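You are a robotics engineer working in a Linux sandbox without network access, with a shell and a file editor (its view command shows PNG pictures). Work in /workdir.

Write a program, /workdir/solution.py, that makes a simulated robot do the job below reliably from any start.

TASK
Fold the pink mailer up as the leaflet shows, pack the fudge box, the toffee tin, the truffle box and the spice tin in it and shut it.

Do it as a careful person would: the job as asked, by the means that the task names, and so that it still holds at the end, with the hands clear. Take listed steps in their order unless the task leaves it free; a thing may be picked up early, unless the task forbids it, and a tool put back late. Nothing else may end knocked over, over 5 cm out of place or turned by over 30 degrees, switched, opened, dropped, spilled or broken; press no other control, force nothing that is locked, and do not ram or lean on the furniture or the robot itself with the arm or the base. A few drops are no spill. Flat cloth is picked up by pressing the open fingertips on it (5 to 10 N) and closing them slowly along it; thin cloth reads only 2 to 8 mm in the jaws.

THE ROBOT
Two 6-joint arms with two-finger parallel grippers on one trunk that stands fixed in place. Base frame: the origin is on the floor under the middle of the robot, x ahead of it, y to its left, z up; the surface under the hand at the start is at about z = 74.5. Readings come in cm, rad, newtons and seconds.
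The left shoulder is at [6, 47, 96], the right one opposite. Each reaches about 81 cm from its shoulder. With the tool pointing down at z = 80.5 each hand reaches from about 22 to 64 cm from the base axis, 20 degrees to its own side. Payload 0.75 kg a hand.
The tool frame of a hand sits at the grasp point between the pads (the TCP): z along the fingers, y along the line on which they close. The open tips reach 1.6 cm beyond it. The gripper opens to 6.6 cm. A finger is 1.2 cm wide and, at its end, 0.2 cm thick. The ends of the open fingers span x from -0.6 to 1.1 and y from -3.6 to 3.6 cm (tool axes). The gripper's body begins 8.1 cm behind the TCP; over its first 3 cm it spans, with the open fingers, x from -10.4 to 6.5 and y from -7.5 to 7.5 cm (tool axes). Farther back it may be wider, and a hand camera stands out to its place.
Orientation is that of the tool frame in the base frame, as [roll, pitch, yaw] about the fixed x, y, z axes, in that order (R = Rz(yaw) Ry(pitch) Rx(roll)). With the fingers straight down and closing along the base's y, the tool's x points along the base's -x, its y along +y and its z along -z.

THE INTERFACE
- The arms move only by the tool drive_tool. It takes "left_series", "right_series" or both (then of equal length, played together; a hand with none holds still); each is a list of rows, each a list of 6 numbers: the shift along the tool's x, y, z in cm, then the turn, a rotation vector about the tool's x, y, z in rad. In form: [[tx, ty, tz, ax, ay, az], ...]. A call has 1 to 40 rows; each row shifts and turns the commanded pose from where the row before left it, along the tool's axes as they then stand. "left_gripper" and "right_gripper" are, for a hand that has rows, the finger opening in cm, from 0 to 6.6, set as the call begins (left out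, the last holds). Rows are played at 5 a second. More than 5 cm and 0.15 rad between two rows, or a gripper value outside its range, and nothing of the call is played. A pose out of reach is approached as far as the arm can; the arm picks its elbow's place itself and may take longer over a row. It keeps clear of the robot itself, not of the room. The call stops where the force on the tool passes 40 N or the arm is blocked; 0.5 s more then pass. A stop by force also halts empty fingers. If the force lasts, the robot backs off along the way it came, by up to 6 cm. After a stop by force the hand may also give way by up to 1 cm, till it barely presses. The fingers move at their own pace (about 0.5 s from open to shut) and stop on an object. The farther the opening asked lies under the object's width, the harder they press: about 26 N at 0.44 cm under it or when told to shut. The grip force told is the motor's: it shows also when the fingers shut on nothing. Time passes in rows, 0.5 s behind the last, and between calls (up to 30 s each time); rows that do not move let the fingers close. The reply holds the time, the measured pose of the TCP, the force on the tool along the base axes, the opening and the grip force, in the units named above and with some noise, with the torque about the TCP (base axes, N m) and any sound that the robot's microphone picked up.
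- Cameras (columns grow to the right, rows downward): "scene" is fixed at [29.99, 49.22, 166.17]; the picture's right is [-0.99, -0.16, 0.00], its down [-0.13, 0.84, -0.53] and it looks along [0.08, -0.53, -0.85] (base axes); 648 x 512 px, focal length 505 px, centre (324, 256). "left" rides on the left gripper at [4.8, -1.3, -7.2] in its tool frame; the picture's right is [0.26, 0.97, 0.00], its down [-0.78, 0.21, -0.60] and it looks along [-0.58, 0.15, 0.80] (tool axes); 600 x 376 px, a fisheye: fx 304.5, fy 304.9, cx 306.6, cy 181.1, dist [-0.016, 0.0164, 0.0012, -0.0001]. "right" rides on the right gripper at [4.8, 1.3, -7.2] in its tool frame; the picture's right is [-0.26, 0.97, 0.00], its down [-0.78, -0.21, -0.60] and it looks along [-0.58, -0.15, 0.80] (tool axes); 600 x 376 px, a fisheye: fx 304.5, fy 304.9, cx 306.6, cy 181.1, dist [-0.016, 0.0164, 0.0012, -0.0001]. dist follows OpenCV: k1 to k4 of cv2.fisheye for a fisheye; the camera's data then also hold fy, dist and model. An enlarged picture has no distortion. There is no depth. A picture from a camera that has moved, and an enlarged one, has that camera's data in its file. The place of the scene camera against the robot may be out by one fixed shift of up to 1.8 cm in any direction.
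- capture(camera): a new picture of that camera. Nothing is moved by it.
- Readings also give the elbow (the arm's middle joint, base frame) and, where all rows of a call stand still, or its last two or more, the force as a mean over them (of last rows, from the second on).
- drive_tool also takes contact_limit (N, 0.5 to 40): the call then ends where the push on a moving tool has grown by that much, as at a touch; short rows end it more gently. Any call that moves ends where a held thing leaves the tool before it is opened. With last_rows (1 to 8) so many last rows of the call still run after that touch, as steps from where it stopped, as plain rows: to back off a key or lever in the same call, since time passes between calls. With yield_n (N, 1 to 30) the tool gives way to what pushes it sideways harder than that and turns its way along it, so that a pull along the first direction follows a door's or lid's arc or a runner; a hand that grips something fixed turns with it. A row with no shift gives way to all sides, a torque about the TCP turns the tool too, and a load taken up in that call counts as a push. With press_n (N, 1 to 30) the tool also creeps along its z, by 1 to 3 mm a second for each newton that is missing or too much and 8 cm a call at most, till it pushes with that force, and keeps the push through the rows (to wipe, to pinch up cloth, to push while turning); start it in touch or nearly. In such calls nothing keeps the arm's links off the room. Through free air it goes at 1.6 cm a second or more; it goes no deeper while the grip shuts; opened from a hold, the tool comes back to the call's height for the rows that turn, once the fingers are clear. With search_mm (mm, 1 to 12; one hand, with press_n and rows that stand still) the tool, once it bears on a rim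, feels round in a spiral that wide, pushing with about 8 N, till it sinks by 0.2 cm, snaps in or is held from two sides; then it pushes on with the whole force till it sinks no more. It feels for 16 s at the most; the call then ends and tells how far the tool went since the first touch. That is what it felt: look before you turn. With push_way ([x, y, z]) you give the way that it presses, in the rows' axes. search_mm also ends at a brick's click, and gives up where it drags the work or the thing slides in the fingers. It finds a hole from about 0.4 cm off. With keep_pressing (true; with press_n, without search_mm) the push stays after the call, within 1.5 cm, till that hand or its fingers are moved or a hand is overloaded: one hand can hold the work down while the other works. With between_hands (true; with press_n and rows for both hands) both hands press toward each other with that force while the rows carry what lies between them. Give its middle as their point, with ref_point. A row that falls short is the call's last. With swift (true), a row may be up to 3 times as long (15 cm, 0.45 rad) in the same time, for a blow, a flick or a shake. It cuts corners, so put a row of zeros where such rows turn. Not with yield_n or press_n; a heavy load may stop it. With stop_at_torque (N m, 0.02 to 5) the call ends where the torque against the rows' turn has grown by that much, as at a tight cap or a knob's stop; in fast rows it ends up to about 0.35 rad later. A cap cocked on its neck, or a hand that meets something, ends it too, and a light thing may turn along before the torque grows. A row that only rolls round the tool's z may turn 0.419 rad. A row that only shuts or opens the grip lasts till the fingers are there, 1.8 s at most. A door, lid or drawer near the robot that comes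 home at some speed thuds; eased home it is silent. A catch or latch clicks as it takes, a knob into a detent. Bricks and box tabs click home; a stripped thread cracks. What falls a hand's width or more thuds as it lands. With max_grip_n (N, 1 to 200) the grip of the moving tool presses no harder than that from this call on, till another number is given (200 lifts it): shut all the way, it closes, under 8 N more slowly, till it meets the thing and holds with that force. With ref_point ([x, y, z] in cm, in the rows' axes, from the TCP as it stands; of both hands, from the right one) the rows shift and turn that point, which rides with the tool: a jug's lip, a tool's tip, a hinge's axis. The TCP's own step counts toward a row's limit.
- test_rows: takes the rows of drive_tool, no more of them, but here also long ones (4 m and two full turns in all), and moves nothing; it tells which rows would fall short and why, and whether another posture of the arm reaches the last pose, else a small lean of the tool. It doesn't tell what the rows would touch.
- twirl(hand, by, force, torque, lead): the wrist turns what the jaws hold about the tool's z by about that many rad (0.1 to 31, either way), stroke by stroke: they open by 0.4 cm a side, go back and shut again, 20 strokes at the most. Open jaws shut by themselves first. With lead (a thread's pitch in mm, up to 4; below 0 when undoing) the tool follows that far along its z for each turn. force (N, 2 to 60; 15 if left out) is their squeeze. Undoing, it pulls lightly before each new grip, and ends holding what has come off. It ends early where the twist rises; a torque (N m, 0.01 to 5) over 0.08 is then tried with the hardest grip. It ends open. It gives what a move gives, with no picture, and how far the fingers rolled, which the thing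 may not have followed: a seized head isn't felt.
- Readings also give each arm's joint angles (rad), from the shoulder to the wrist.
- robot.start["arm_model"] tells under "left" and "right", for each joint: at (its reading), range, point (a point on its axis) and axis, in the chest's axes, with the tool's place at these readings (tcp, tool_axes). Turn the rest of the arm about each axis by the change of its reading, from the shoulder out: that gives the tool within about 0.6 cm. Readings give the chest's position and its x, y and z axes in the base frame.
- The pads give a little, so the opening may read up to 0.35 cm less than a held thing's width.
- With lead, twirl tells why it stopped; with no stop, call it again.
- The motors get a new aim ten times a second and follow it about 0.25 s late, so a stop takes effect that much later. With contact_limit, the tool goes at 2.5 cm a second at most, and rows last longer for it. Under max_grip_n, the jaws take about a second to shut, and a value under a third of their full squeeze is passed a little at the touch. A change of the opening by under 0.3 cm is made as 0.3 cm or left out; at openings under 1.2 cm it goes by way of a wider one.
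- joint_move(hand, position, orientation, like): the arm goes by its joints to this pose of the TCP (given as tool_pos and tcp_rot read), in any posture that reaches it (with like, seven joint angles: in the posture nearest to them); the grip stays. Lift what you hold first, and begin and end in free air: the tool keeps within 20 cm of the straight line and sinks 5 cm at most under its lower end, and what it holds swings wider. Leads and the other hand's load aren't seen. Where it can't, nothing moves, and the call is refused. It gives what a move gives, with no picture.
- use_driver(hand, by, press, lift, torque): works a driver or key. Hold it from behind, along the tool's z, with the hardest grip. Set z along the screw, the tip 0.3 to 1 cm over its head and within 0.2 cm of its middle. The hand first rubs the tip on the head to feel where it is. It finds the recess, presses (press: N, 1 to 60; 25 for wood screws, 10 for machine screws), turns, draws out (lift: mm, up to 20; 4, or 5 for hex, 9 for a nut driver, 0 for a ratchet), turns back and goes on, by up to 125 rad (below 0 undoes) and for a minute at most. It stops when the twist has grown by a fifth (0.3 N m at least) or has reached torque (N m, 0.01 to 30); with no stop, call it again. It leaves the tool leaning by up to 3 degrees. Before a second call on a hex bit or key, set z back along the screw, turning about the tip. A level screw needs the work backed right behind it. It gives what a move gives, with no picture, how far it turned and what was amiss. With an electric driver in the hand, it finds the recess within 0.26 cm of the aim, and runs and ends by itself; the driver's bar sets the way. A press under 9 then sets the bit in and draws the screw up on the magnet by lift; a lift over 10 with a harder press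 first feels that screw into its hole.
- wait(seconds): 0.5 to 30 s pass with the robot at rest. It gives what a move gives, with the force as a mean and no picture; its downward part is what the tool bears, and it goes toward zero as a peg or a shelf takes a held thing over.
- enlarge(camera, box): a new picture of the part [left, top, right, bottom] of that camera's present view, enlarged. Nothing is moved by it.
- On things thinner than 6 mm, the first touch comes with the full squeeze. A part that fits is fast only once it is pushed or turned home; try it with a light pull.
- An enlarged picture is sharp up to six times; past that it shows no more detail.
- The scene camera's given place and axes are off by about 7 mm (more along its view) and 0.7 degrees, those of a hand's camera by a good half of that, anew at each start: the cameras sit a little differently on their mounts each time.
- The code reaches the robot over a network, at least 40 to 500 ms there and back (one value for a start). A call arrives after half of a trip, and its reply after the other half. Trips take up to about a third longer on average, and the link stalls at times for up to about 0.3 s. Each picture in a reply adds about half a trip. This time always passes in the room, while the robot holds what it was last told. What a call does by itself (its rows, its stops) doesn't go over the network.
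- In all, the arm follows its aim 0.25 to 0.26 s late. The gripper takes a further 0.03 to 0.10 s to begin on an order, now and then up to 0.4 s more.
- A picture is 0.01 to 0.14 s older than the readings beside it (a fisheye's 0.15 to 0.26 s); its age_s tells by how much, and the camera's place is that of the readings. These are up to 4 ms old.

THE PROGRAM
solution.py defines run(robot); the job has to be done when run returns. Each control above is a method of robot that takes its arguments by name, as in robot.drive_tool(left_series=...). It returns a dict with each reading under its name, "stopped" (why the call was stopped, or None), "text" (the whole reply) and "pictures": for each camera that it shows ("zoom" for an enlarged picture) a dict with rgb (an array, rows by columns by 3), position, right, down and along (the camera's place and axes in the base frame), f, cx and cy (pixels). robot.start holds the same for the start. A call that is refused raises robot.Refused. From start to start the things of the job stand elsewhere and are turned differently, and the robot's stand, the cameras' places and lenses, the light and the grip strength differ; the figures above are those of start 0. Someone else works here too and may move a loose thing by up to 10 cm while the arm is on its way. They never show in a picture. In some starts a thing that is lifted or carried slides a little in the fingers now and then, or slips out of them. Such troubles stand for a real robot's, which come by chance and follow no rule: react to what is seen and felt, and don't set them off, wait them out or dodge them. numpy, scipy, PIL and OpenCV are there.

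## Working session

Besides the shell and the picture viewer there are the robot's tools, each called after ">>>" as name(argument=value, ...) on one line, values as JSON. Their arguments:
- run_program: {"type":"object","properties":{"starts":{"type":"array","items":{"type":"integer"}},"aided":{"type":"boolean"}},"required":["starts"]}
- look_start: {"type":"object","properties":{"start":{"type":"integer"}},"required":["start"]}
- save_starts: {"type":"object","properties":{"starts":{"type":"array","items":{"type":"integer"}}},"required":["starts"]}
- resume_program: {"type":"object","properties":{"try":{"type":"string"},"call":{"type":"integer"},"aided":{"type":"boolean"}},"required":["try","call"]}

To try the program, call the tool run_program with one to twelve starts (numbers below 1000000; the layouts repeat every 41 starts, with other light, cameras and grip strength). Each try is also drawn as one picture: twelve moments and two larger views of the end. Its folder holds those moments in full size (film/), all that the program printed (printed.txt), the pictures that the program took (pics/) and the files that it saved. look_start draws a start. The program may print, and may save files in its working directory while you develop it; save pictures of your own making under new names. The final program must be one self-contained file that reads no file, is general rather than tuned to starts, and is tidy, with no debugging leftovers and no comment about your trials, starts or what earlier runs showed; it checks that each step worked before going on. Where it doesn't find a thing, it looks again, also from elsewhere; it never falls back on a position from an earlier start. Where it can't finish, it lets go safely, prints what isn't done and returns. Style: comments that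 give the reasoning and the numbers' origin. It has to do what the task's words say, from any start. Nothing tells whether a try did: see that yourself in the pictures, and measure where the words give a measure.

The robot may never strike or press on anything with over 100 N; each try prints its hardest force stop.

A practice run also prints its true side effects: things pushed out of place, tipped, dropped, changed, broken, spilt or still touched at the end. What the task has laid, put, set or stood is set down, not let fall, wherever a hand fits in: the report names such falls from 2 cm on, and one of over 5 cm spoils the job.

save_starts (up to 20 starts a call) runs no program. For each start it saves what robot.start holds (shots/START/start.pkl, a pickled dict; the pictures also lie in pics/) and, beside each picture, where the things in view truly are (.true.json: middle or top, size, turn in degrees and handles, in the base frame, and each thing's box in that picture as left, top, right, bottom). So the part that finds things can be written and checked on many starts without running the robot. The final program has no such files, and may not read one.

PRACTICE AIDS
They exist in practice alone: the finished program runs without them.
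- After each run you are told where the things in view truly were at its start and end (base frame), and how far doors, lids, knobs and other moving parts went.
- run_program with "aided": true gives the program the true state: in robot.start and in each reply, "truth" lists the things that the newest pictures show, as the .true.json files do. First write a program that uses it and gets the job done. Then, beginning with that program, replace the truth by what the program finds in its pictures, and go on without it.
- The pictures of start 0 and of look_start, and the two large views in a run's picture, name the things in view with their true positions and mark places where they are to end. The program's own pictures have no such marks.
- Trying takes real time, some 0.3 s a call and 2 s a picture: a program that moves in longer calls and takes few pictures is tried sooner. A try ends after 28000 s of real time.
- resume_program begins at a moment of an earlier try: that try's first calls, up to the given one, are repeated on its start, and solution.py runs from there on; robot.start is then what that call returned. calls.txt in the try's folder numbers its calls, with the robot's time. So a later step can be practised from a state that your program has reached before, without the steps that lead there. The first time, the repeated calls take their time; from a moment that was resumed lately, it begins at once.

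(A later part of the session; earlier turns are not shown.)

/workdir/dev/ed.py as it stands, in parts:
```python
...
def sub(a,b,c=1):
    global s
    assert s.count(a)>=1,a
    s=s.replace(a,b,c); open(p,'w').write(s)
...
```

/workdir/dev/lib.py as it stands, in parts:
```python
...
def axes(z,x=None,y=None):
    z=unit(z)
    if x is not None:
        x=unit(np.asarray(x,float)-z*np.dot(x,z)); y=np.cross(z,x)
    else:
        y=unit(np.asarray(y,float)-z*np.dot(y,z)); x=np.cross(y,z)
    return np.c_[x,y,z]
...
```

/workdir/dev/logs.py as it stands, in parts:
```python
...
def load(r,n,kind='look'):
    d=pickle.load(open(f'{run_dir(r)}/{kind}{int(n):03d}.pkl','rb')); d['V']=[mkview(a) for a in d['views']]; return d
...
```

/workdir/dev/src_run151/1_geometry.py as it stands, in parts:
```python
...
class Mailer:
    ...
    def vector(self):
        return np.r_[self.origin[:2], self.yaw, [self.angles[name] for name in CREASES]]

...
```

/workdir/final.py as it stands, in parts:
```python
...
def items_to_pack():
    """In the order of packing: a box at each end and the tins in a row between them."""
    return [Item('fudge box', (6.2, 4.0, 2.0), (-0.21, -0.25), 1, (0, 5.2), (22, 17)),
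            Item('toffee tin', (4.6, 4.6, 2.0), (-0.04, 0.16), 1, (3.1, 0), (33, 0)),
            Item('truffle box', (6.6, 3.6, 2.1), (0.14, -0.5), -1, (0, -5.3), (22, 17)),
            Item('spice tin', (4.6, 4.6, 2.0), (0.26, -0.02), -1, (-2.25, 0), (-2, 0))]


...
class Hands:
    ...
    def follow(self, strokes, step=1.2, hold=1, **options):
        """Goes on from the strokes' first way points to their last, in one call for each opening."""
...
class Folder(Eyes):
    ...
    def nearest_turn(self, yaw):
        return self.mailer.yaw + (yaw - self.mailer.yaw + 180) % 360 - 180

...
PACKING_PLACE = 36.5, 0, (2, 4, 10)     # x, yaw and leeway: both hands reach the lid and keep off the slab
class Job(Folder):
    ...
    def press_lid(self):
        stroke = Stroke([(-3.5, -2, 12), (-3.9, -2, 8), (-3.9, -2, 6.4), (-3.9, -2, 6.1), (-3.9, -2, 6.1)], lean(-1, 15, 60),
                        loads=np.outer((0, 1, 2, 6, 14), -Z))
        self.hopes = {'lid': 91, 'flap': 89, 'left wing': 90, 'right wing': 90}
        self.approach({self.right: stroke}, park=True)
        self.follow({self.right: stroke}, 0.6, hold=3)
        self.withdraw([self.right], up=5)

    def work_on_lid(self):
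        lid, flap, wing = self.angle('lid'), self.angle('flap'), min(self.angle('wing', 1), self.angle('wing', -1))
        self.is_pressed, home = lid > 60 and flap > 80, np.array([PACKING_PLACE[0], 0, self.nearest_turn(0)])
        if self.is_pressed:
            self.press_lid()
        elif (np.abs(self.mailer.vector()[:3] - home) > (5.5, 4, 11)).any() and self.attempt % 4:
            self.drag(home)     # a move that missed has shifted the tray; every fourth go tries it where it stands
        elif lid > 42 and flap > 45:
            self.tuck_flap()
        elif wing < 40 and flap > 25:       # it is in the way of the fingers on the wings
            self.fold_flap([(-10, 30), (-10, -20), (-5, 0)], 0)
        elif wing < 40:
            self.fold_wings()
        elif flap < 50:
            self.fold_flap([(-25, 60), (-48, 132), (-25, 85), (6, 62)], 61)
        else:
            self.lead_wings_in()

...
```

View /workdir/pics/a.png

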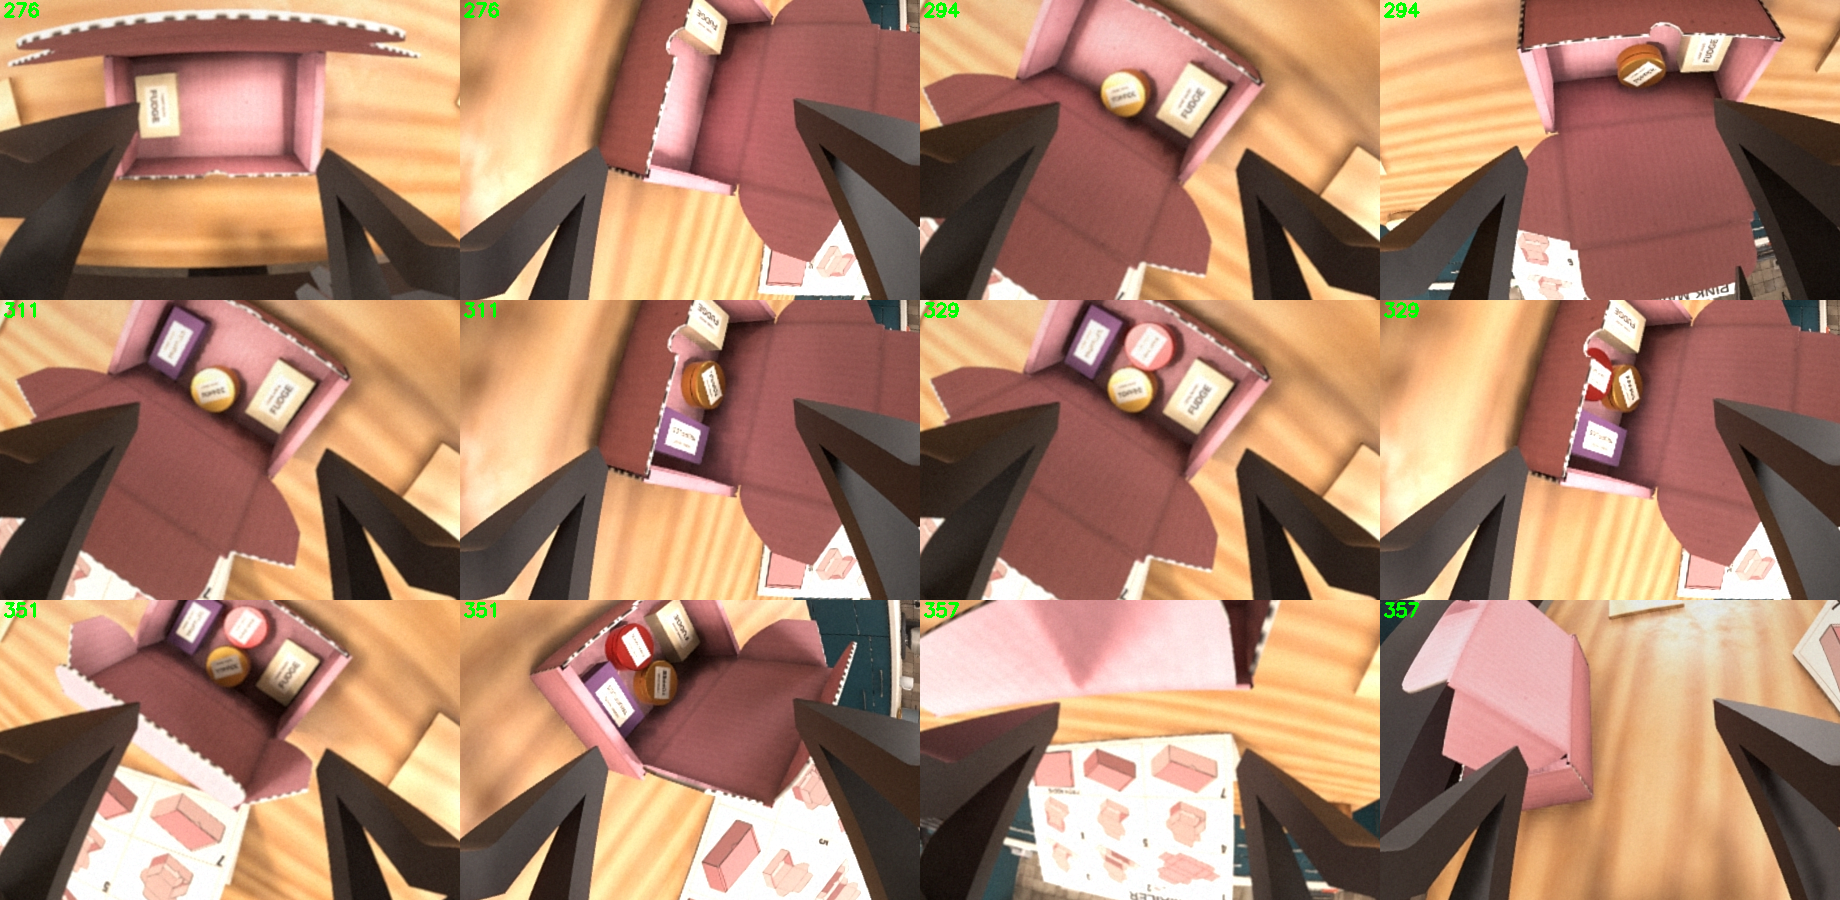

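```bash
cd /workdir; cat > /tmp/w/iv.py <<'EOF'
import sys,glob,pickle
sys.path.insert(0,'/workdir/dev')
from wrap import *
for d in sorted(glob.glob(f'/workdir/runs/{sys.argv[1]}')):
    L=sorted(glob.glob(d+'/look*.pkl')); print('==',d[14:])
    prev=None
    for f in L:
        if int(f[-7:-4])<240: continue
        l=pickle.load(open(f,'rb')); m=l['truth']; n=int(f[-7:-4]); out=''
        for t in l['raw']:
            if t['name'].split()[-1] in('box','tin') and n-t['n']<3:
                p=m.axes.T@(t['centre']-m.origin)
                if abs(p[0])<6 and abs(p[1])<9: out+=f" {t['name'][:3]}({p[0]:.1f},{p[1]:.2f})"+(f"y{(t.get('turn',0)-m.vector()[2]+90)%180-90:.0f}" if 'box' in t['name'] else '')
        if out and out!=prev: print(n,out)
        prev=out
EOF
tools/py /tmp/w/iv.py '155_start100'; tools/py /tmp/w/iv.py '155_start86';  tools/py /tmp/w/iv.py '155_start5'; sed -n 200,250p src/1_geometry.py
```

```text
== 155_start100
276  fud(0.4,5.70)y0
294  fud(0.1,5.90)y0 tof(3.2,0.20)
311  fud(0.1,5.90)y0 tof(3.2,0.20) tru(1.0,-5.40)y0
329  fud(0.1,5.90)y0 tof(3.2,0.20) tru(1.0,-5.40)y0 spi(-1.5,-0.40)
338  fud(0.1,5.80)y0 tof(3.2,0.10) tru(0.9,-5.50)y0 spi(-1.5,-0.40)
351  fud(-0.1,5.90)y2 tof(3.1,0.21) tru(0.9,-5.47)y2 spi(-1.7,-0.36)
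357  fud(-0.0,6.06)y-13 tof(2.9,0.25) tru(0.9,-5.44)y-13 spi(-1.9,-0.37)
364  fud(0.1,6.30)y-1 tof(3.2,0.24) tru(0.7,-5.51)y-1 spi(-2.2,-0.16)
370  fud(0.3,6.30)y0 tof(3.1,0.30) tru(0.8,-5.60)y0 spi(-2.2,-0.20)
379  fud(0.4,6.39)y-5 tof(3.1,0.33) tru(0.8,-5.59)y-5 spi(-2.2,-0.11)
389  tof(3.2,0.42) tru(0.9,-5.60)y-5 spi(-2.0,-0.12)
399  tof(3.2,0.57) tru(0.9,-5.53)y-6 spi(-2.1,0.02)
408  tof(3.2,0.77) tru(1.0,-5.34)y-6 spi(-2.0,0.11)
== 155_start86
267  fud(0.1,5.70)y-1
299  fud(0.0,5.80)y-1 tof(3.2,0.24)
317  fud(0.0,5.80)y-1 tof(3.2,0.24) tru(0.7,-5.41)y-1
335  fud(0.0,5.80)y-1 tof(3.2,0.24) tru(0.7,-5.41)y-1 spi(-1.6,-0.17)
344  fud(0.0,5.81)y-3 tof(3.2,0.13) tru(0.6,-5.34)y-3 spi(-1.5,-0.22)
357  fud(-0.2,5.81)y-2 tof(2.7,0.21) tru(0.3,-5.41)y-2 spi(-1.9,-0.23)
363  fud(0.0,5.90)y-1 tof(3.0,0.25) tru(0.5,-5.31)y-1 spi(-1.8,-0.07)
373  fud(-0.1,5.84)y-6 tof(2.9,0.19) tru(0.4,-5.47)y-6 spi(-1.8,-0.21)
== 155_start5
271  fud(0.2,5.60)y0
289  fud(0.2,5.80)y0 tof(2.9,0.20)
307  fud(0.2,5.80)y0 tof(2.9,0.20) tru(0.4,-5.50)y0
325  fud(0.2,5.80)y0 tof(3.0,0.20) tru(0.4,-5.50)y0 spi(-1.6,-0.30)
334  fud(0.3,5.79)y-2 tof(3.0,0.20) tru(0.3,-5.51)y-2 spi(-1.6,-0.24)
347  fud(0.1,5.90)y-3 tof(2.8,0.25) tru(0.4,-5.43)y-3 spi(-1.7,-0.21)
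353  fud(0.2,5.90)y-3 tof(3.0,0.24) tru(0.6,-5.44)y-3 spi(-1.6,-0.22)
362  fud(0.2,5.72)y-7 tof(2.9,0.14) tru(0.5,-5.70)y-7 spi(-1.8,-0.39)
CARD = 0.3
HALF_DEPTH, WALL_HEIGHT, LID_LENGTH = 5.65, 5.85, 10.92
LID_ROOT = HALF_DEPTH + WALL_HEIGHT
FLAP_ROOT = LID_ROOT + LID_LENGTH
CHAIN = ('outer', 'top', 'inner')        # the three panels of a side wall


def on_side(side, part):
    return ('left ' if side > 0 else 'right ') + part


def cut_blank():
    def mirrored(outline):
        return [(u, -v) for u, v in outline[::-1]]

    ear = [(6.0, 9.0), (11.27, 9.0), (11.09, 11.77), (9.69, 14.23), (6.4, 14.23), (6.0, 13.83)]
    middle = {
        'floor': (None, 0, 0, [(5.65, 9.3), (-5.65, 9.3)]),
        'front': ('floor', -HALF_DEPTH, -1, [(-5.65, 9), (-11.48, 9), (-11.48, 1.05), (-10.74, 0.74), (-10.43, 0.01)]),
        'back': ('floor', HALF_DEPTH, 1, [(11.5, 9.0), (5.65, 9.0)]),
        'lid': ('back', LID_ROOT, 1, [(22.42, 8.15), (11.5, 8.15)]),
        'flap': ('lid', FLAP_ROOT, 1, [(27.65, 5.6), (27.48, 6.4), (27, 7.1), (26.3, 7.57), (25.5, 7.73), (22.42, 7.73)])}
    lateral = {
        'outer': ('floor', 9.3, [(-5.65, 9.3), (5.65, 9.3), (5.82, 9.9), (5.82, 15.1), (-5.82, 15.1), (-5.82, 9.9)]),
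        'top': ('outer', 15.1, [(-5.4, 15.1), (5.4, 15.1), (5.37, 15.8), (-5.37, 15.8)]),
        'inner': ('top', 15.8, [(-5.37, 15.8), (5.37, 15.8), (5.08, 21.35), (-5.08, 21.35)]),
        'back ear': ('back', 9.0, ear),
        'front ear': ('front', 9.0, [(-u, v) for u, v in ear[::-1]]),
        'wing': ('lid', 8.15, [(11.75, 8.15), (21.75, 8.15), (20.08, 13.05), (16.4, 13.05), (15.0, 12.25),
                               (13.8, 11.4), (12.9, 10.57), (12.25, 9.75), (11.85, 8.93)])}
    panels = {name: (parent, u * X, way * X, np.array(half + mirrored(half)))
              for name, (parent, u, way, half) in middle.items()}
    for side, (name, (parent, v, outline)) in itertools.product((1, -1), lateral.items()):
        panels[on_side(side, name)] = (on_side(side, parent) if parent in lateral else parent, side * v * Y, side * Y,
                                       np.array(outline if side > 0 else mirrored(outline)))
    return panels


PANELS = cut_blank()
NAMES = list(PANELS)
CREASES = NAMES[1:]
PARENT = [NAMES.index(PANELS[name][0] or name) for name in NAMES]
CREASE_POINT = np.array([PANELS[name][1] + CARD / 2 * Z for name in NAMES])
CREASE_AXIS = np.array([np.cross(PANELS[name][2], Z) for name in NAMES])
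PANEL_BOX = np.array([[PANELS[name][3].min(0), PANELS[name][3].max(0)] for name in NAMES])
SLOTS = [np.array([(1.8, 8.42), (4.16, 8.42), (4.16, 8.89), (1.8, 8.89)]) * (a, b) for a in (1, -1) for b in (1, -1)]


def ancestry():
    """[i, j] tells whether the panel i turns with the crease of the panel j."""
    moves = np.eye(len(NAMES), dtype=bool)
```

```bash
cd /workdir; cat > /tmp/w/e.py <<'EOF'
from ed import *
load(3)
sub("(0, 5.2), (22, 17))","(0, 4.8), (22, 17))")
sub("(3.1, 0), (33, 0))","(3.1, -0.35), (33, 0))")
sub("(0, -5.3), (22, 17))","(0, -5.35), (22, 17))")
sub('''"""In the order of packing: a box at each end and the tins in a row between them."""''',
'''"""In the order of packing: a box at each end and the tins in a row between them. The lid's wings come down
    8 cm from the middle, and the fingers on the tins nudge the boxes outward, so these start over 8 mm inside that."""''')
load(7)
sub('''        self.follow({self.right: stroke}, 0.6, hold=3)
        self.withdraw''','''        self.follow({self.right: stroke}, 0.6, hold=3)
        self.is_pressed = True      # a thing caught under the lid would have stopped the hand
        self.withdraw''')
sub('''        self.is_pressed, home = lid > 60 and flap > 80, np.array([PACKING_PLACE[0], 0, self.nearest_turn(0)])
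        if self.is_pressed:''','''        self.is_pressed, home = False, np.array([PACKING_PLACE[0], 0, self.nearest_turn(0)])
        if lid > 60 and flap > 80:''')
EOF
cat /tmp/w/ed.py; tools/py /tmp/w/e.py; tools/build.sh; diff final.py dev/final_run153.py; wc final.py; cat src/4_motion.py
```

```text
683,687c683,686
<     """In the order of packing: a box at each end and the tins in a row between them. The lid's wings come down
<     8 cm from the middle, and the fingers on the tins nudge the boxes outward, so these start over 8 mm inside that."""
<     return [Item('fudge box', (6.2, 4.0, 2.0), (-0.21, -0.25), 1, (0, 4.8), (22, 17)),
<             Item('toffee tin', (4.6, 4.6, 2.0), (-0.04, 0.16), 1, (3.1, -0.35), (33, 0)),
<             Item('truffle box', (6.6, 3.6, 2.1), (0.14, -0.5), -1, (0, -5.35), (22, 17)),
---
>     """In the order of packing: a box at each end and the tins in a row between them."""
>     return [Item('fudge box', (6.2, 4.0, 2.0), (-0.21, -0.25), 1, (0, 5.2), (22, 17)),
>             Item('toffee tin', (4.6, 4.6, 2.0), (-0.04, 0.16), 1, (3.1, 0), (33, 0)),
>             Item('truffle box', (6.6, 3.6, 2.1), (0.14, -0.5), -1, (0, -5.3), (22, 17)),
2005d2003
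<         self.is_pressed = True      # a thing caught under the lid would have stopped the hand
2010,2011c2008,2009
<         self.is_pressed, home = False, np.array([PACKING_PLACE[0], 0, self.nearest_turn(0)])
<         if lid > 60 and flap > 80:
---
>         self.is_pressed, home = lid > 60 and flap > 80, np.array([PACKING_PLACE[0], 0, self.nearest_turn(0)])
>         if self.is_pressed:
  2042  14385 115549 final.py

# ------------------------------------------------------------------------------------ moving

# Friction and weight leave each joint off its aim (rad): by the first row after a move upward
# in its angle, by the second after a move downward. Measured in free air and refined on the way.
JOINT_LAG = np.array([[-3.5, -8, -13, -4.5, -2, -4], [3.5, 30, 4, 4.5, 8, 4]]) * 1e-3


class Arm:
    """An arm's readings, its calibration and its last orders, the joints kept as the motors count them."""

    def __init__(self, name, side, start):
        self.name, self.side, self.errors, self.lag = name, side, np.zeros(12), JOINT_LAG.copy()
        self.grip, self.load_radius, self.adrift = OPEN, 0.0, False
        self.read(start)
        self.commanded = self.wanted = self.measured
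        camera, (position, axes) = start['pictures'][name], pose_of(side, self.measured)
        self.lens = {'size': camera['rgb'].shape[:2], **{key: camera[key] for key in ('f', 'fy', 'cx', 'cy', 'dist')}}
        self.mount = axes.T @ (camera['position'] - position), axes.T @ np.c_[camera['right'], camera['down'], camera['along']]

    def read(self, reply):
        axes = Rotation.from_euler('xyz', reply[self.name + '_tcp_rot']).as_matrix()
        self.measured = joints_for(self.side, np.array(reply[self.name + '_tool_pos']), axes)
        self.flipped = reply[self.name + '_joint angles'][5] < 0
        self.opening, self.force = reply[self.name + '_opening'], np.linalg.norm(reply[self.name + '_wrist_force'])

    @property
    def q(self):
        return self.measured + self.errors[:6]

    @property
    def goal(self):
        return self.wanted + self.errors[:6]

    def pose(self):
        return pose_of(self.side, self.q)

    def balls(self, q, opening):
        centres, radii = arm_balls(self.side, q, opening)
        if self.load_radius:
            return np.concatenate([centres, pose_of(self.side, q)[0][:, None]], 1), np.r_[radii, self.load_radius]
        return centres, radii

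    def line(self, poses, step):
        """Joint angles for straight moves from the present goal through these poses."""
        poses = [pose_of(self.side, self.goal), *poses]
        parts = [between(a, b, pieces(a, b, step, 0.11)) for a, b in zip(poses, poses[1:])]
        return joints_for(self.side, *(np.concatenate(part) for part in zip(*parts)))

    def orders(self, path, count, raw):
        """Wanted and commanded joints for count rows: the command runs ahead by the expected lag."""
        wanted = np.r_[path, np.repeat(path[-1:], count - len(path), 0)] - self.errors[:6]
        steps = np.diff(np.r_[[self.wanted], wanted], axis=0)
        if joint_margin(path).min() < -0.1 or np.abs(steps).max() > 2:
            raise Setback(f'out of the {self.name} arm\'s reach')
        leads = [self.commanded - self.wanted]
        for step in steps:
            leads.append(np.clip(leads[-1] + 12 * step, -self.lag[1], -self.lag[0]))
        return wanted, wanted if raw else wanted + leads[1:]

    def learn_lag(self, path):
        """After a move through free air: the lag of each joint in the direction in which it last went."""
        run = np.zeros(6)
        for step in np.diff(path, axis=0):
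            run = np.where(run * step >= 0, run + step, step)
        surprise = np.clip(self.measured - self.commanded - self.lag, -0.01, 0.01)
        self.lag = np.clip(self.lag + 0.5 * surprise * [run > 0.02, run < -0.02], JOINT_LAG - 0.02, JOINT_LAG + 0.02)
        self.lag[1] = self.lag.max(0)
        self.wanted = self.measured


class Stroke:
    """Way points of a hand in the mailer's frame: the point that the tool point tips goes to, the
    tool's axes, the opening on the way there and the force with which it is to push."""

    def __init__(self, points, axes, tips=tip(), grips=0.0, loads=0.0, cost=0.0):
        self.points, self.cost, count = np.array(points, float), cost, len(points)
        self.axes, self.grips = np.broadcast_to(axes, (count, 3, 3)), np.broadcast_to(grips, count)
        self.tips, self.loads = np.broadcast_to(tips, (count, 3)), np.broadcast_to(loads, (count, 3))

    def __getitem__(self, part):
        return Stroke(self.points[part], self.axes[part], self.tips[part], self.grips[part], self.loads[part], self.cost)

    def pose(self, mailer, i):
        return mailer.tool_pose(self.points[i], self.axes[i], self.tips[i])


Plan = namedtuple('Plan', 'cost arm stroke holder')
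HOLDER_LEANS = [(0, 90)] + list(itertools.product((13, 25, 33, 40), range(10, 200, 30)))


def pressers(side, spots):
    """The ways in which the other hand can hold the card down for the hand of this side; the spots (u, v)
    are given for the left hand, the best first."""
    return [Stroke([(u, side * v, CARD)], lean(-side, tilt, bearing, roll), cost=0.06 * rank + 0.002 * tilt)
            for rank, (u, v) in enumerate(spots) for tilt, bearing in HOLDER_LEANS for roll in (0, -45, 45, -90, 90)]


def crowding(gap):
    """Cost of passing something with this gap."""
    return np.exp(-np.maximum(gap, -20) / 1.2)


def joint_line(side, corners):
    """Rows along straight lines in joint space, each as long as one row of the drive may be."""
    rows = []
    for start, end in zip(corners, corners[1:]):
        share = np.linspace(0, 1, 41)
        position, axes = pose_of(side, start + share[:, None] * (end - start))
        turns = np.linalg.norm(rotvec(np.swapaxes(axes[:-1], 1, 2) @ axes[1:]), axis=1)
        lengths = np.maximum(np.linalg.norm(np.diff(position, axis=0), axis=1) / 4.2, turns / 0.135)
        spent = np.r_[0, np.cumsum(np.maximum(lengths, np.abs(end - start).max() / 8))]
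        rows.append(start + np.interp(np.linspace(0, spent[-1], int(spent[-1]) + 2)[1:], spent, share)[:, None] * (end - start))
    return np.concatenate(rows)


class Hands:
    """Moves both arms about the mailer and the things round it."""

    def __init__(self, robot):
        self.robot, self.random = robot, np.random.default_rng(0)
        self.left, self.right = self.arms = [Arm(name, side, robot.start) for name, side in (('left', 1), ('right', -1))]
        self.mailer, self.room, self.clicks = Mailer(30, 0, 0), Room(), 0
        self.likely = None                        # between a move and the look at it, what the mailer may have become
        self.attempt, self.caution = 0, 0.0       # of the present move; room added at the slab after falling short

    def other(self, arm):
        return self.right if arm is self.left else self.left

    def play(self, paths, grips=None, hold=1, raw=False, resumes=3, **options):
        """Drives the arms along their rows of joint angles and waits for hold rows more."""
        count = max(len(path) for path in paths.values()) + hold
        orders = {arm: arm.orders(np.asarray(path), count, raw) for arm, path in paths.items()}
        poses = {arm: list(zip(*pose_of(arm.side, np.r_[[arm.commanded], orders[arm][1]]))) for arm in paths}
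        rows, sources = {arm: [] for arm in paths}, []
        for i in range(count):
            split = max(pieces(*poses[arm][i:i + 2], 4.9, 0.148) for arm in paths)
            sources += [i] * split
            for arm in paths:
                chain_of_poses = [poses[arm][i], *zip(*between(*poses[arm][i:i + 2], split))]
                rows[arm] += [np.r_[a[1].T @ (b[0] - a[0]), rotvec(a[1].T @ b[1])].tolist()
                              for a, b in zip(chain_of_poses, chain_of_poses[1:])]
        for arm, grip in (grips or {}).items():
            arm.grip = options[arm.name + '_gripper'] = float(np.clip(grip, 0, OPEN))
        for first in range(0, len(sources), 40):
            reply = self.robot.drive_tool(**{arm.name + '_series': rows[arm][first:first + 40] for arm in paths}, **options)
            for arm in self.arms:
                arm.read(reply)
            self.clicks += reply['text'].count('click')
            if reply['stopped'] or 'out of reach' in reply['text']:
                for arm in self.arms:       # a stop takes the push off both arms
                    arm.commanded = arm.wanted = arm.measured
                    arm.adrift |= not reply['stopped']
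                if not reply['stopped']:
                    self.caution += 0.8
                    raise Setback('an arm fell short')
                row = re.search(r'row (\d+)', reply['stopped'])
                # Springy card that slides off a finger is reported like a lost load.
                if 'left the tool' not in reply['stopped'] or any(arm.load_radius for arm in paths) or not resumes:
                    raise Setback(reply['stopped'])
                done = sources[min(first + int(row.group(1)) - 1, len(sources) - 1) if row else first]
                rest = {arm: path[min(done, len(path) - 1):] for arm, path in paths.items()}
                return self.play(rest, None, hold, raw, resumes - 1, **options)
        for arm, (wanted, commanded) in orders.items():
            arm.wanted, arm.commanded = arm.measured if raw else wanted[-1], commanded[-1]

    def set_grip(self, arms, opening, hold=2, **options):
        self.play({arm: arm.goal[None] for arm in arms}, dict.fromkeys(arms, opening), hold, **options)

    def push(self, arms, force, hold=1, **options):
        """The fingertips press with this force from where they are."""
        self.play({arm: loaded(arm.side, arm.q[None], force, tip()) for arm in arms}, hold=hold, **options)

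    def let_go(self, arms, opening, back=7.0):
        """Takes the push off, opens the fingers and draws them back along themselves."""
        self.play({arm: arm.q[None] for arm in arms}, dict.fromkeys(arms, opening), max_grip_n=200)
        self.withdraw(arms, back=back)

    def withdraw(self, arms, back=0.0, up=0.0):
        paths = {}
        for arm in arms:
            position, axes = arm.pose()
            path = arm.line([(position, axes), (position - back * axes[:, 2] + up * Z, axes)], 1.7)
            paths[arm] = path[:1 + int(np.cumprod(joint_margin(path[1:]) > -0.08).sum())]
        self.play(paths, hold=0)

    def anchor(self, arm):
        """Rows are steps from the robot's own aim, which shifts where it could not follow: sets it anew,
        with the wrist bent the usual way. The left arm counts its joints as the mirror image of the right."""
        position, axes = pose_of(arm.side, arm.commanded)
        like = np.insert(arm.commanded * (-arm.side, 1, 1, -arm.side, 1, -arm.side), 2, 0)
        try:
            arm.read(self.robot.joint_move(hand=arm.name, position=position.tolist(), like=like.tolist(),
                                           orientation=Rotation.from_matrix(axes).as_euler('xyz').tolist()))
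        except self.robot.Refused:
            return
        arm.wanted, arm.adrift = arm.measured, False

    # Travel through free air.

    def fixed_gap(self, arm, q, centres, sink=0.0):
        """Distance of the balls' centres from the room and from the slab, which the robot shuns by
        another centimetre, going by its own readings."""
        (position, axes), (read_position, read_axes) = pose_of(arm.side, q), pose_of(arm.side, q - arm.errors[:6])
        as_read = read_position[:, None] + (centres - position[:, None]) @ axes @ np.swapaxes(read_axes, 1, 2)
        slab = np.hypot(np.maximum(as_read[..., 0] - SLAB_FACE - 1.2, 0), np.maximum(as_read[..., 2] - SLAB_TOP - 0.1 - sink, 0))
        return np.minimum(slab - self.caution, self.room.gap(centres))

    def gaps(self, arm, q, opening, other_q):
        """Room left round the arm at each row, with the other arm at other_q."""
        centres, radii = arm.balls(q, opening)
        card = [mailer.gap(centres) for mailer in (self.mailer, self.likely) if mailer]
        gap = np.min([*card, centres[..., 2] - TABLE, self.fixed_gap(arm, q, centres)], axis=0)
        others, other_radii = self.other(arm).balls(other_q[None], OPEN)
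        return np.minimum((gap - radii).min(1), ball_gap(centres, radii, others[0], other_radii) - 1)

    def route(self, arm, goal, opening, other_q):
        """Rows to the goal that keep 2.5 cm of room, or near their ends as much as there is; or None."""
        ends = np.array([arm.q, goal])
        end_gaps, (positions, axes) = self.gaps(arm, ends, opening, other_q) - 0.3, pose_of(arm.side, ends)

        def is_clear(rows):
            rows = np.r_[rows, (rows + np.r_[ends[:1], rows[:-1]]) / 2]
            away = np.linalg.norm(pose_of(arm.side, rows)[0][:, None] - positions, axis=2)
            return (self.gaps(arm, rows, opening, other_q) >= np.minimum(2.5, (end_gaps + 0.15 * away).min(1))).all()

        detours = [joint_line(arm.side, ends)]
        if is_clear(detours[0]):
            return detours[0]
        for i in range(240):        # by way of points drawn back from the ends, ever farther afield
            back, up = self.random.uniform(0, (8, 8 + i / 12), (2, 2)).T[..., None]
            aside = self.random.normal(size=(2, 3)) * (i / 50, i / 50, 0)
            stops = joints_for(arm.side, positions - back * axes[..., 2] + up * Z + aside, axes)
            stops = (stops[:1], stops[1:], stops)[i % 3]
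            if joint_margin(stops).min() > 0:
                detours.append(joint_line(arm.side, [ends[0], *stops, goal]))
        return next((rows for rows in sorted(detours[1:], key=len) if is_clear(rows)), None)

    def stay_apart(self, paths):
        count = max(len(path) for path in paths.values())
        left, right = (arm.balls(paths[arm][np.minimum(np.arange(count), len(paths[arm]) - 1)], OPEN) for arm in self.arms)
        gaps = [ball_gap(left[0][i:i + 1], left[1], right[0][i], right[1])[0] for i in range(count)]
        return min(gaps) > min(4, gaps[0] - 0.3, gaps[-1] - 0.3)

    def travel(self, poses, grips=None, may_park=True):
        """Takes the hands to these poses, together where their ways do not meet."""
        goals, grips = {arm: joints_for(arm.side, *pose) for arm, pose in poses.items()}, grips or {}
        if min(joint_margin(goal) for goal in goals.values()) < -0.05:
            raise Setback('a pose is out of reach')
        for order in itertools.permutations(goals):
            places, paths = {arm: arm.q for arm in self.arms}, {}
            for arm in order:
                others, other_radii = self.other(arm).balls(places[self.other(arm)][None], 0)
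                if ball_gap(*arm.balls(goals[arm][None], 0), others[0], other_radii)[0] > (-1 if arm is order[-1] else 2):
                    paths[arm] = self.route(arm, goals[arm], max(arm.grip, grips.get(arm, 0)), places[self.other(arm)])
                if paths.get(arm) is None:
                    break
                places[arm] = goals[arm]
            else:
                for part in [paths] if len(paths) == 2 and self.stay_apart(paths) else [{arm: paths[arm]} for arm in order]:
                    starts = {arm: arm.q for arm in part}
                    self.play(part, {arm: grips[arm] for arm in part if arm in grips})
                    for arm in part:
                        arm.learn_lag(np.r_[[starts[arm]], part[arm]])
                return
        if len(goals) < 2 or not may_park:
            raise Setback('no free way')
        self.travel({arm: self.parking(arm) for arm in goals}, may_park=False)
        self.travel(poses, grips, may_park=False)

    @staticmethod
    def parking(arm):
        return np.array([32, 31 * arm.side, 100.0]), DOWN

    # Strokes on the card.

    def rate(self, arm, strokes, shapes, bare, sink, mailer=None):
        """Cost of each stroke by the room that it leaves, with the balls that it sweeps.

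        shapes gives the creases' angles at each way point; the hand may touch the card within bare of
        its tool point; it may come sink nearer to the slab's top, as a pressing hand stands higher than told.
        """
        mailer = mailer or self.mailer
        points, axes, tips = (np.array([getattr(stroke, part) for stroke in strokes]) for part in ('points', 'axes', 'tips'))
        q = joints_for(arm.side, *mailer.tool_pose(points, axes, tips))
        margin = np.where(np.abs(np.diff(q, axis=1)).max((1, 2), initial=0) < 1.5, joint_margin(q).min(1), -1)
        card, fixed, swept = [], [], []
        for i, grip in enumerate(strokes[0].grips):
            centres, radii = arm_balls(arm.side, q[:, i], grip)
            own = np.r_[hand_balls(arm.side, grip)[:, :3], np.full((6, 3), 99)]
            touching = 9.0 * (np.linalg.norm(own - tips[:, i, None], axis=2) < bare)
            for shape in shapes if len(points[0]) == 1 else shapes[i:i + 1]:
                card.append(mailer.folded(shape).gap(centres) + touching - radii)
            table = centres[..., 2] - TABLE + 9.0 * (np.abs(own[:, 2]) < 6)
            fixed.append(np.minimum(table, self.fixed_gap(arm, q[:, i], centres, sink)) - radii)
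            swept.append(centres)
        room = np.c_[np.min(card, (0, 2)) + 0.8, np.min(fixed, (0, 2)) + 0.3, 12 * margin]
        cost = crowding(room).sum(1) + 20 * (margin < 0) + [stroke.cost for stroke in strokes]
        return cost, np.concatenate(swept, 1), np.tile(radii, len(swept))

    def plan(self, arm, strokes, shapes, holders=(), bare=4.0, sink=0.0, beside=None):
        """The stroke that leaves most room, with that one of the other hand's holders (strokes of one way
        point) that suits it best; without holders, beside is that arm's posture if it is near."""
        costs, swept, radii = self.rate(arm, strokes, shapes, bare, sink)
        other = self.other(arm)
        if holders:
            holder_costs, holder_balls, holder_radii = self.rate(other, holders, shapes, 2.2, 2.0)
        else:
            beside = joints_for(other.side, *self.parking(other)) if beside is None else beside
            holders, holder_costs, (holder_balls, holder_radii) = [None], np.zeros(1), arm_balls(other.side, beside[None], 0)
        kept, plans = np.argsort(holder_costs)[:200], []
        for i in np.argsort(costs)[:8]:
            totals = costs[i] + holder_costs[kept] + crowding(ball_gap(holder_balls[kept], holder_radii, swept[i], radii) - 0.7)
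            plans.append(Plan(totals.min(), arm, strokes[i], holders[kept[totals.argmin()]]))
        return min(plans, key=lambda plan: plan.cost)

    def approach(self, strokes, park=False):
        """Travels to the strokes' first way points; with park, a hand that has none gets out of the way."""
        poses = {arm: stroke.pose(self.mailer, 0) for arm, stroke in strokes.items()}
        parked = {arm: self.parking(arm) for arm in self.arms if park}
        self.travel({**parked, **poses}, {arm: stroke.grips[0] for arm, stroke in strokes.items()})

    def follow(self, strokes, step=1.2, hold=1, **options):
        """Goes on from the strokes' first way points to their last, in one call for each opening."""
        paths, count = {arm: [] for arm in strokes}, len(next(iter(strokes.values())).points)
        for i in range(1, count):
            ends = {arm: (stroke.pose(self.mailer, i - 1), stroke.pose(self.mailer, i)) for arm, stroke in strokes.items()}
            rows = max(pieces(*pair, step, 0.11) for pair in ends.values())
            for arm, stroke in strokes.items():
                loads = np.linspace(stroke.loads[i - 1], stroke.loads[i], rows + 1)[1:] @ self.mailer.axes.T
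                paths[arm] += list(loaded(arm.side, joints_for(arm.side, *between(*ends[arm], rows)), loads, stroke.tips[i]))
            if i == count - 1 or any(stroke.grips[i + 1] != stroke.grips[i] for stroke in strokes.values()):
                self.play({arm: np.array(path) for arm, path in paths.items()},
                          {arm: stroke.grips[i] for arm, stroke in strokes.items()}, hold, **options)
                paths = {arm: [] for arm in strokes}

    @staticmethod
    def pressing(spot, force):
        """The stroke that sets the shut fingertips on a spot and presses with this force."""
        return Stroke(spot.points - np.outer((2.5, 0, 0, 0), unit(force)), spot.axes, loads=np.outer((0, 0, 0.5, 1), force))

    def begin(self, plan):
        """Brings the working hand to its start and has the other press the card to the table.

        Up to 18 N hold against the few newtons that a crease takes; the reading, which has the
        joints' friction in it, has to stay clear of the force stop at 40 N.
        """
        if plan.cost > 20:
            raise Setback('no room for the move')
        if plan.holder is None:
            return self.approach({plan.arm: plan.stroke}, park=True)
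        holder, descent = self.other(plan.arm), self.pressing(plan.holder, -10 * Z)
        self.approach({holder: descent, plan.arm: plan.stroke})
        self.follow({holder: descent}, 0.8)
        self.push([holder], -np.clip(10 + 0.7 * (28 - holder.force), 8, 18) * Z, hold=0)cat: /tmp/w/ed.py: No such file or directory
```

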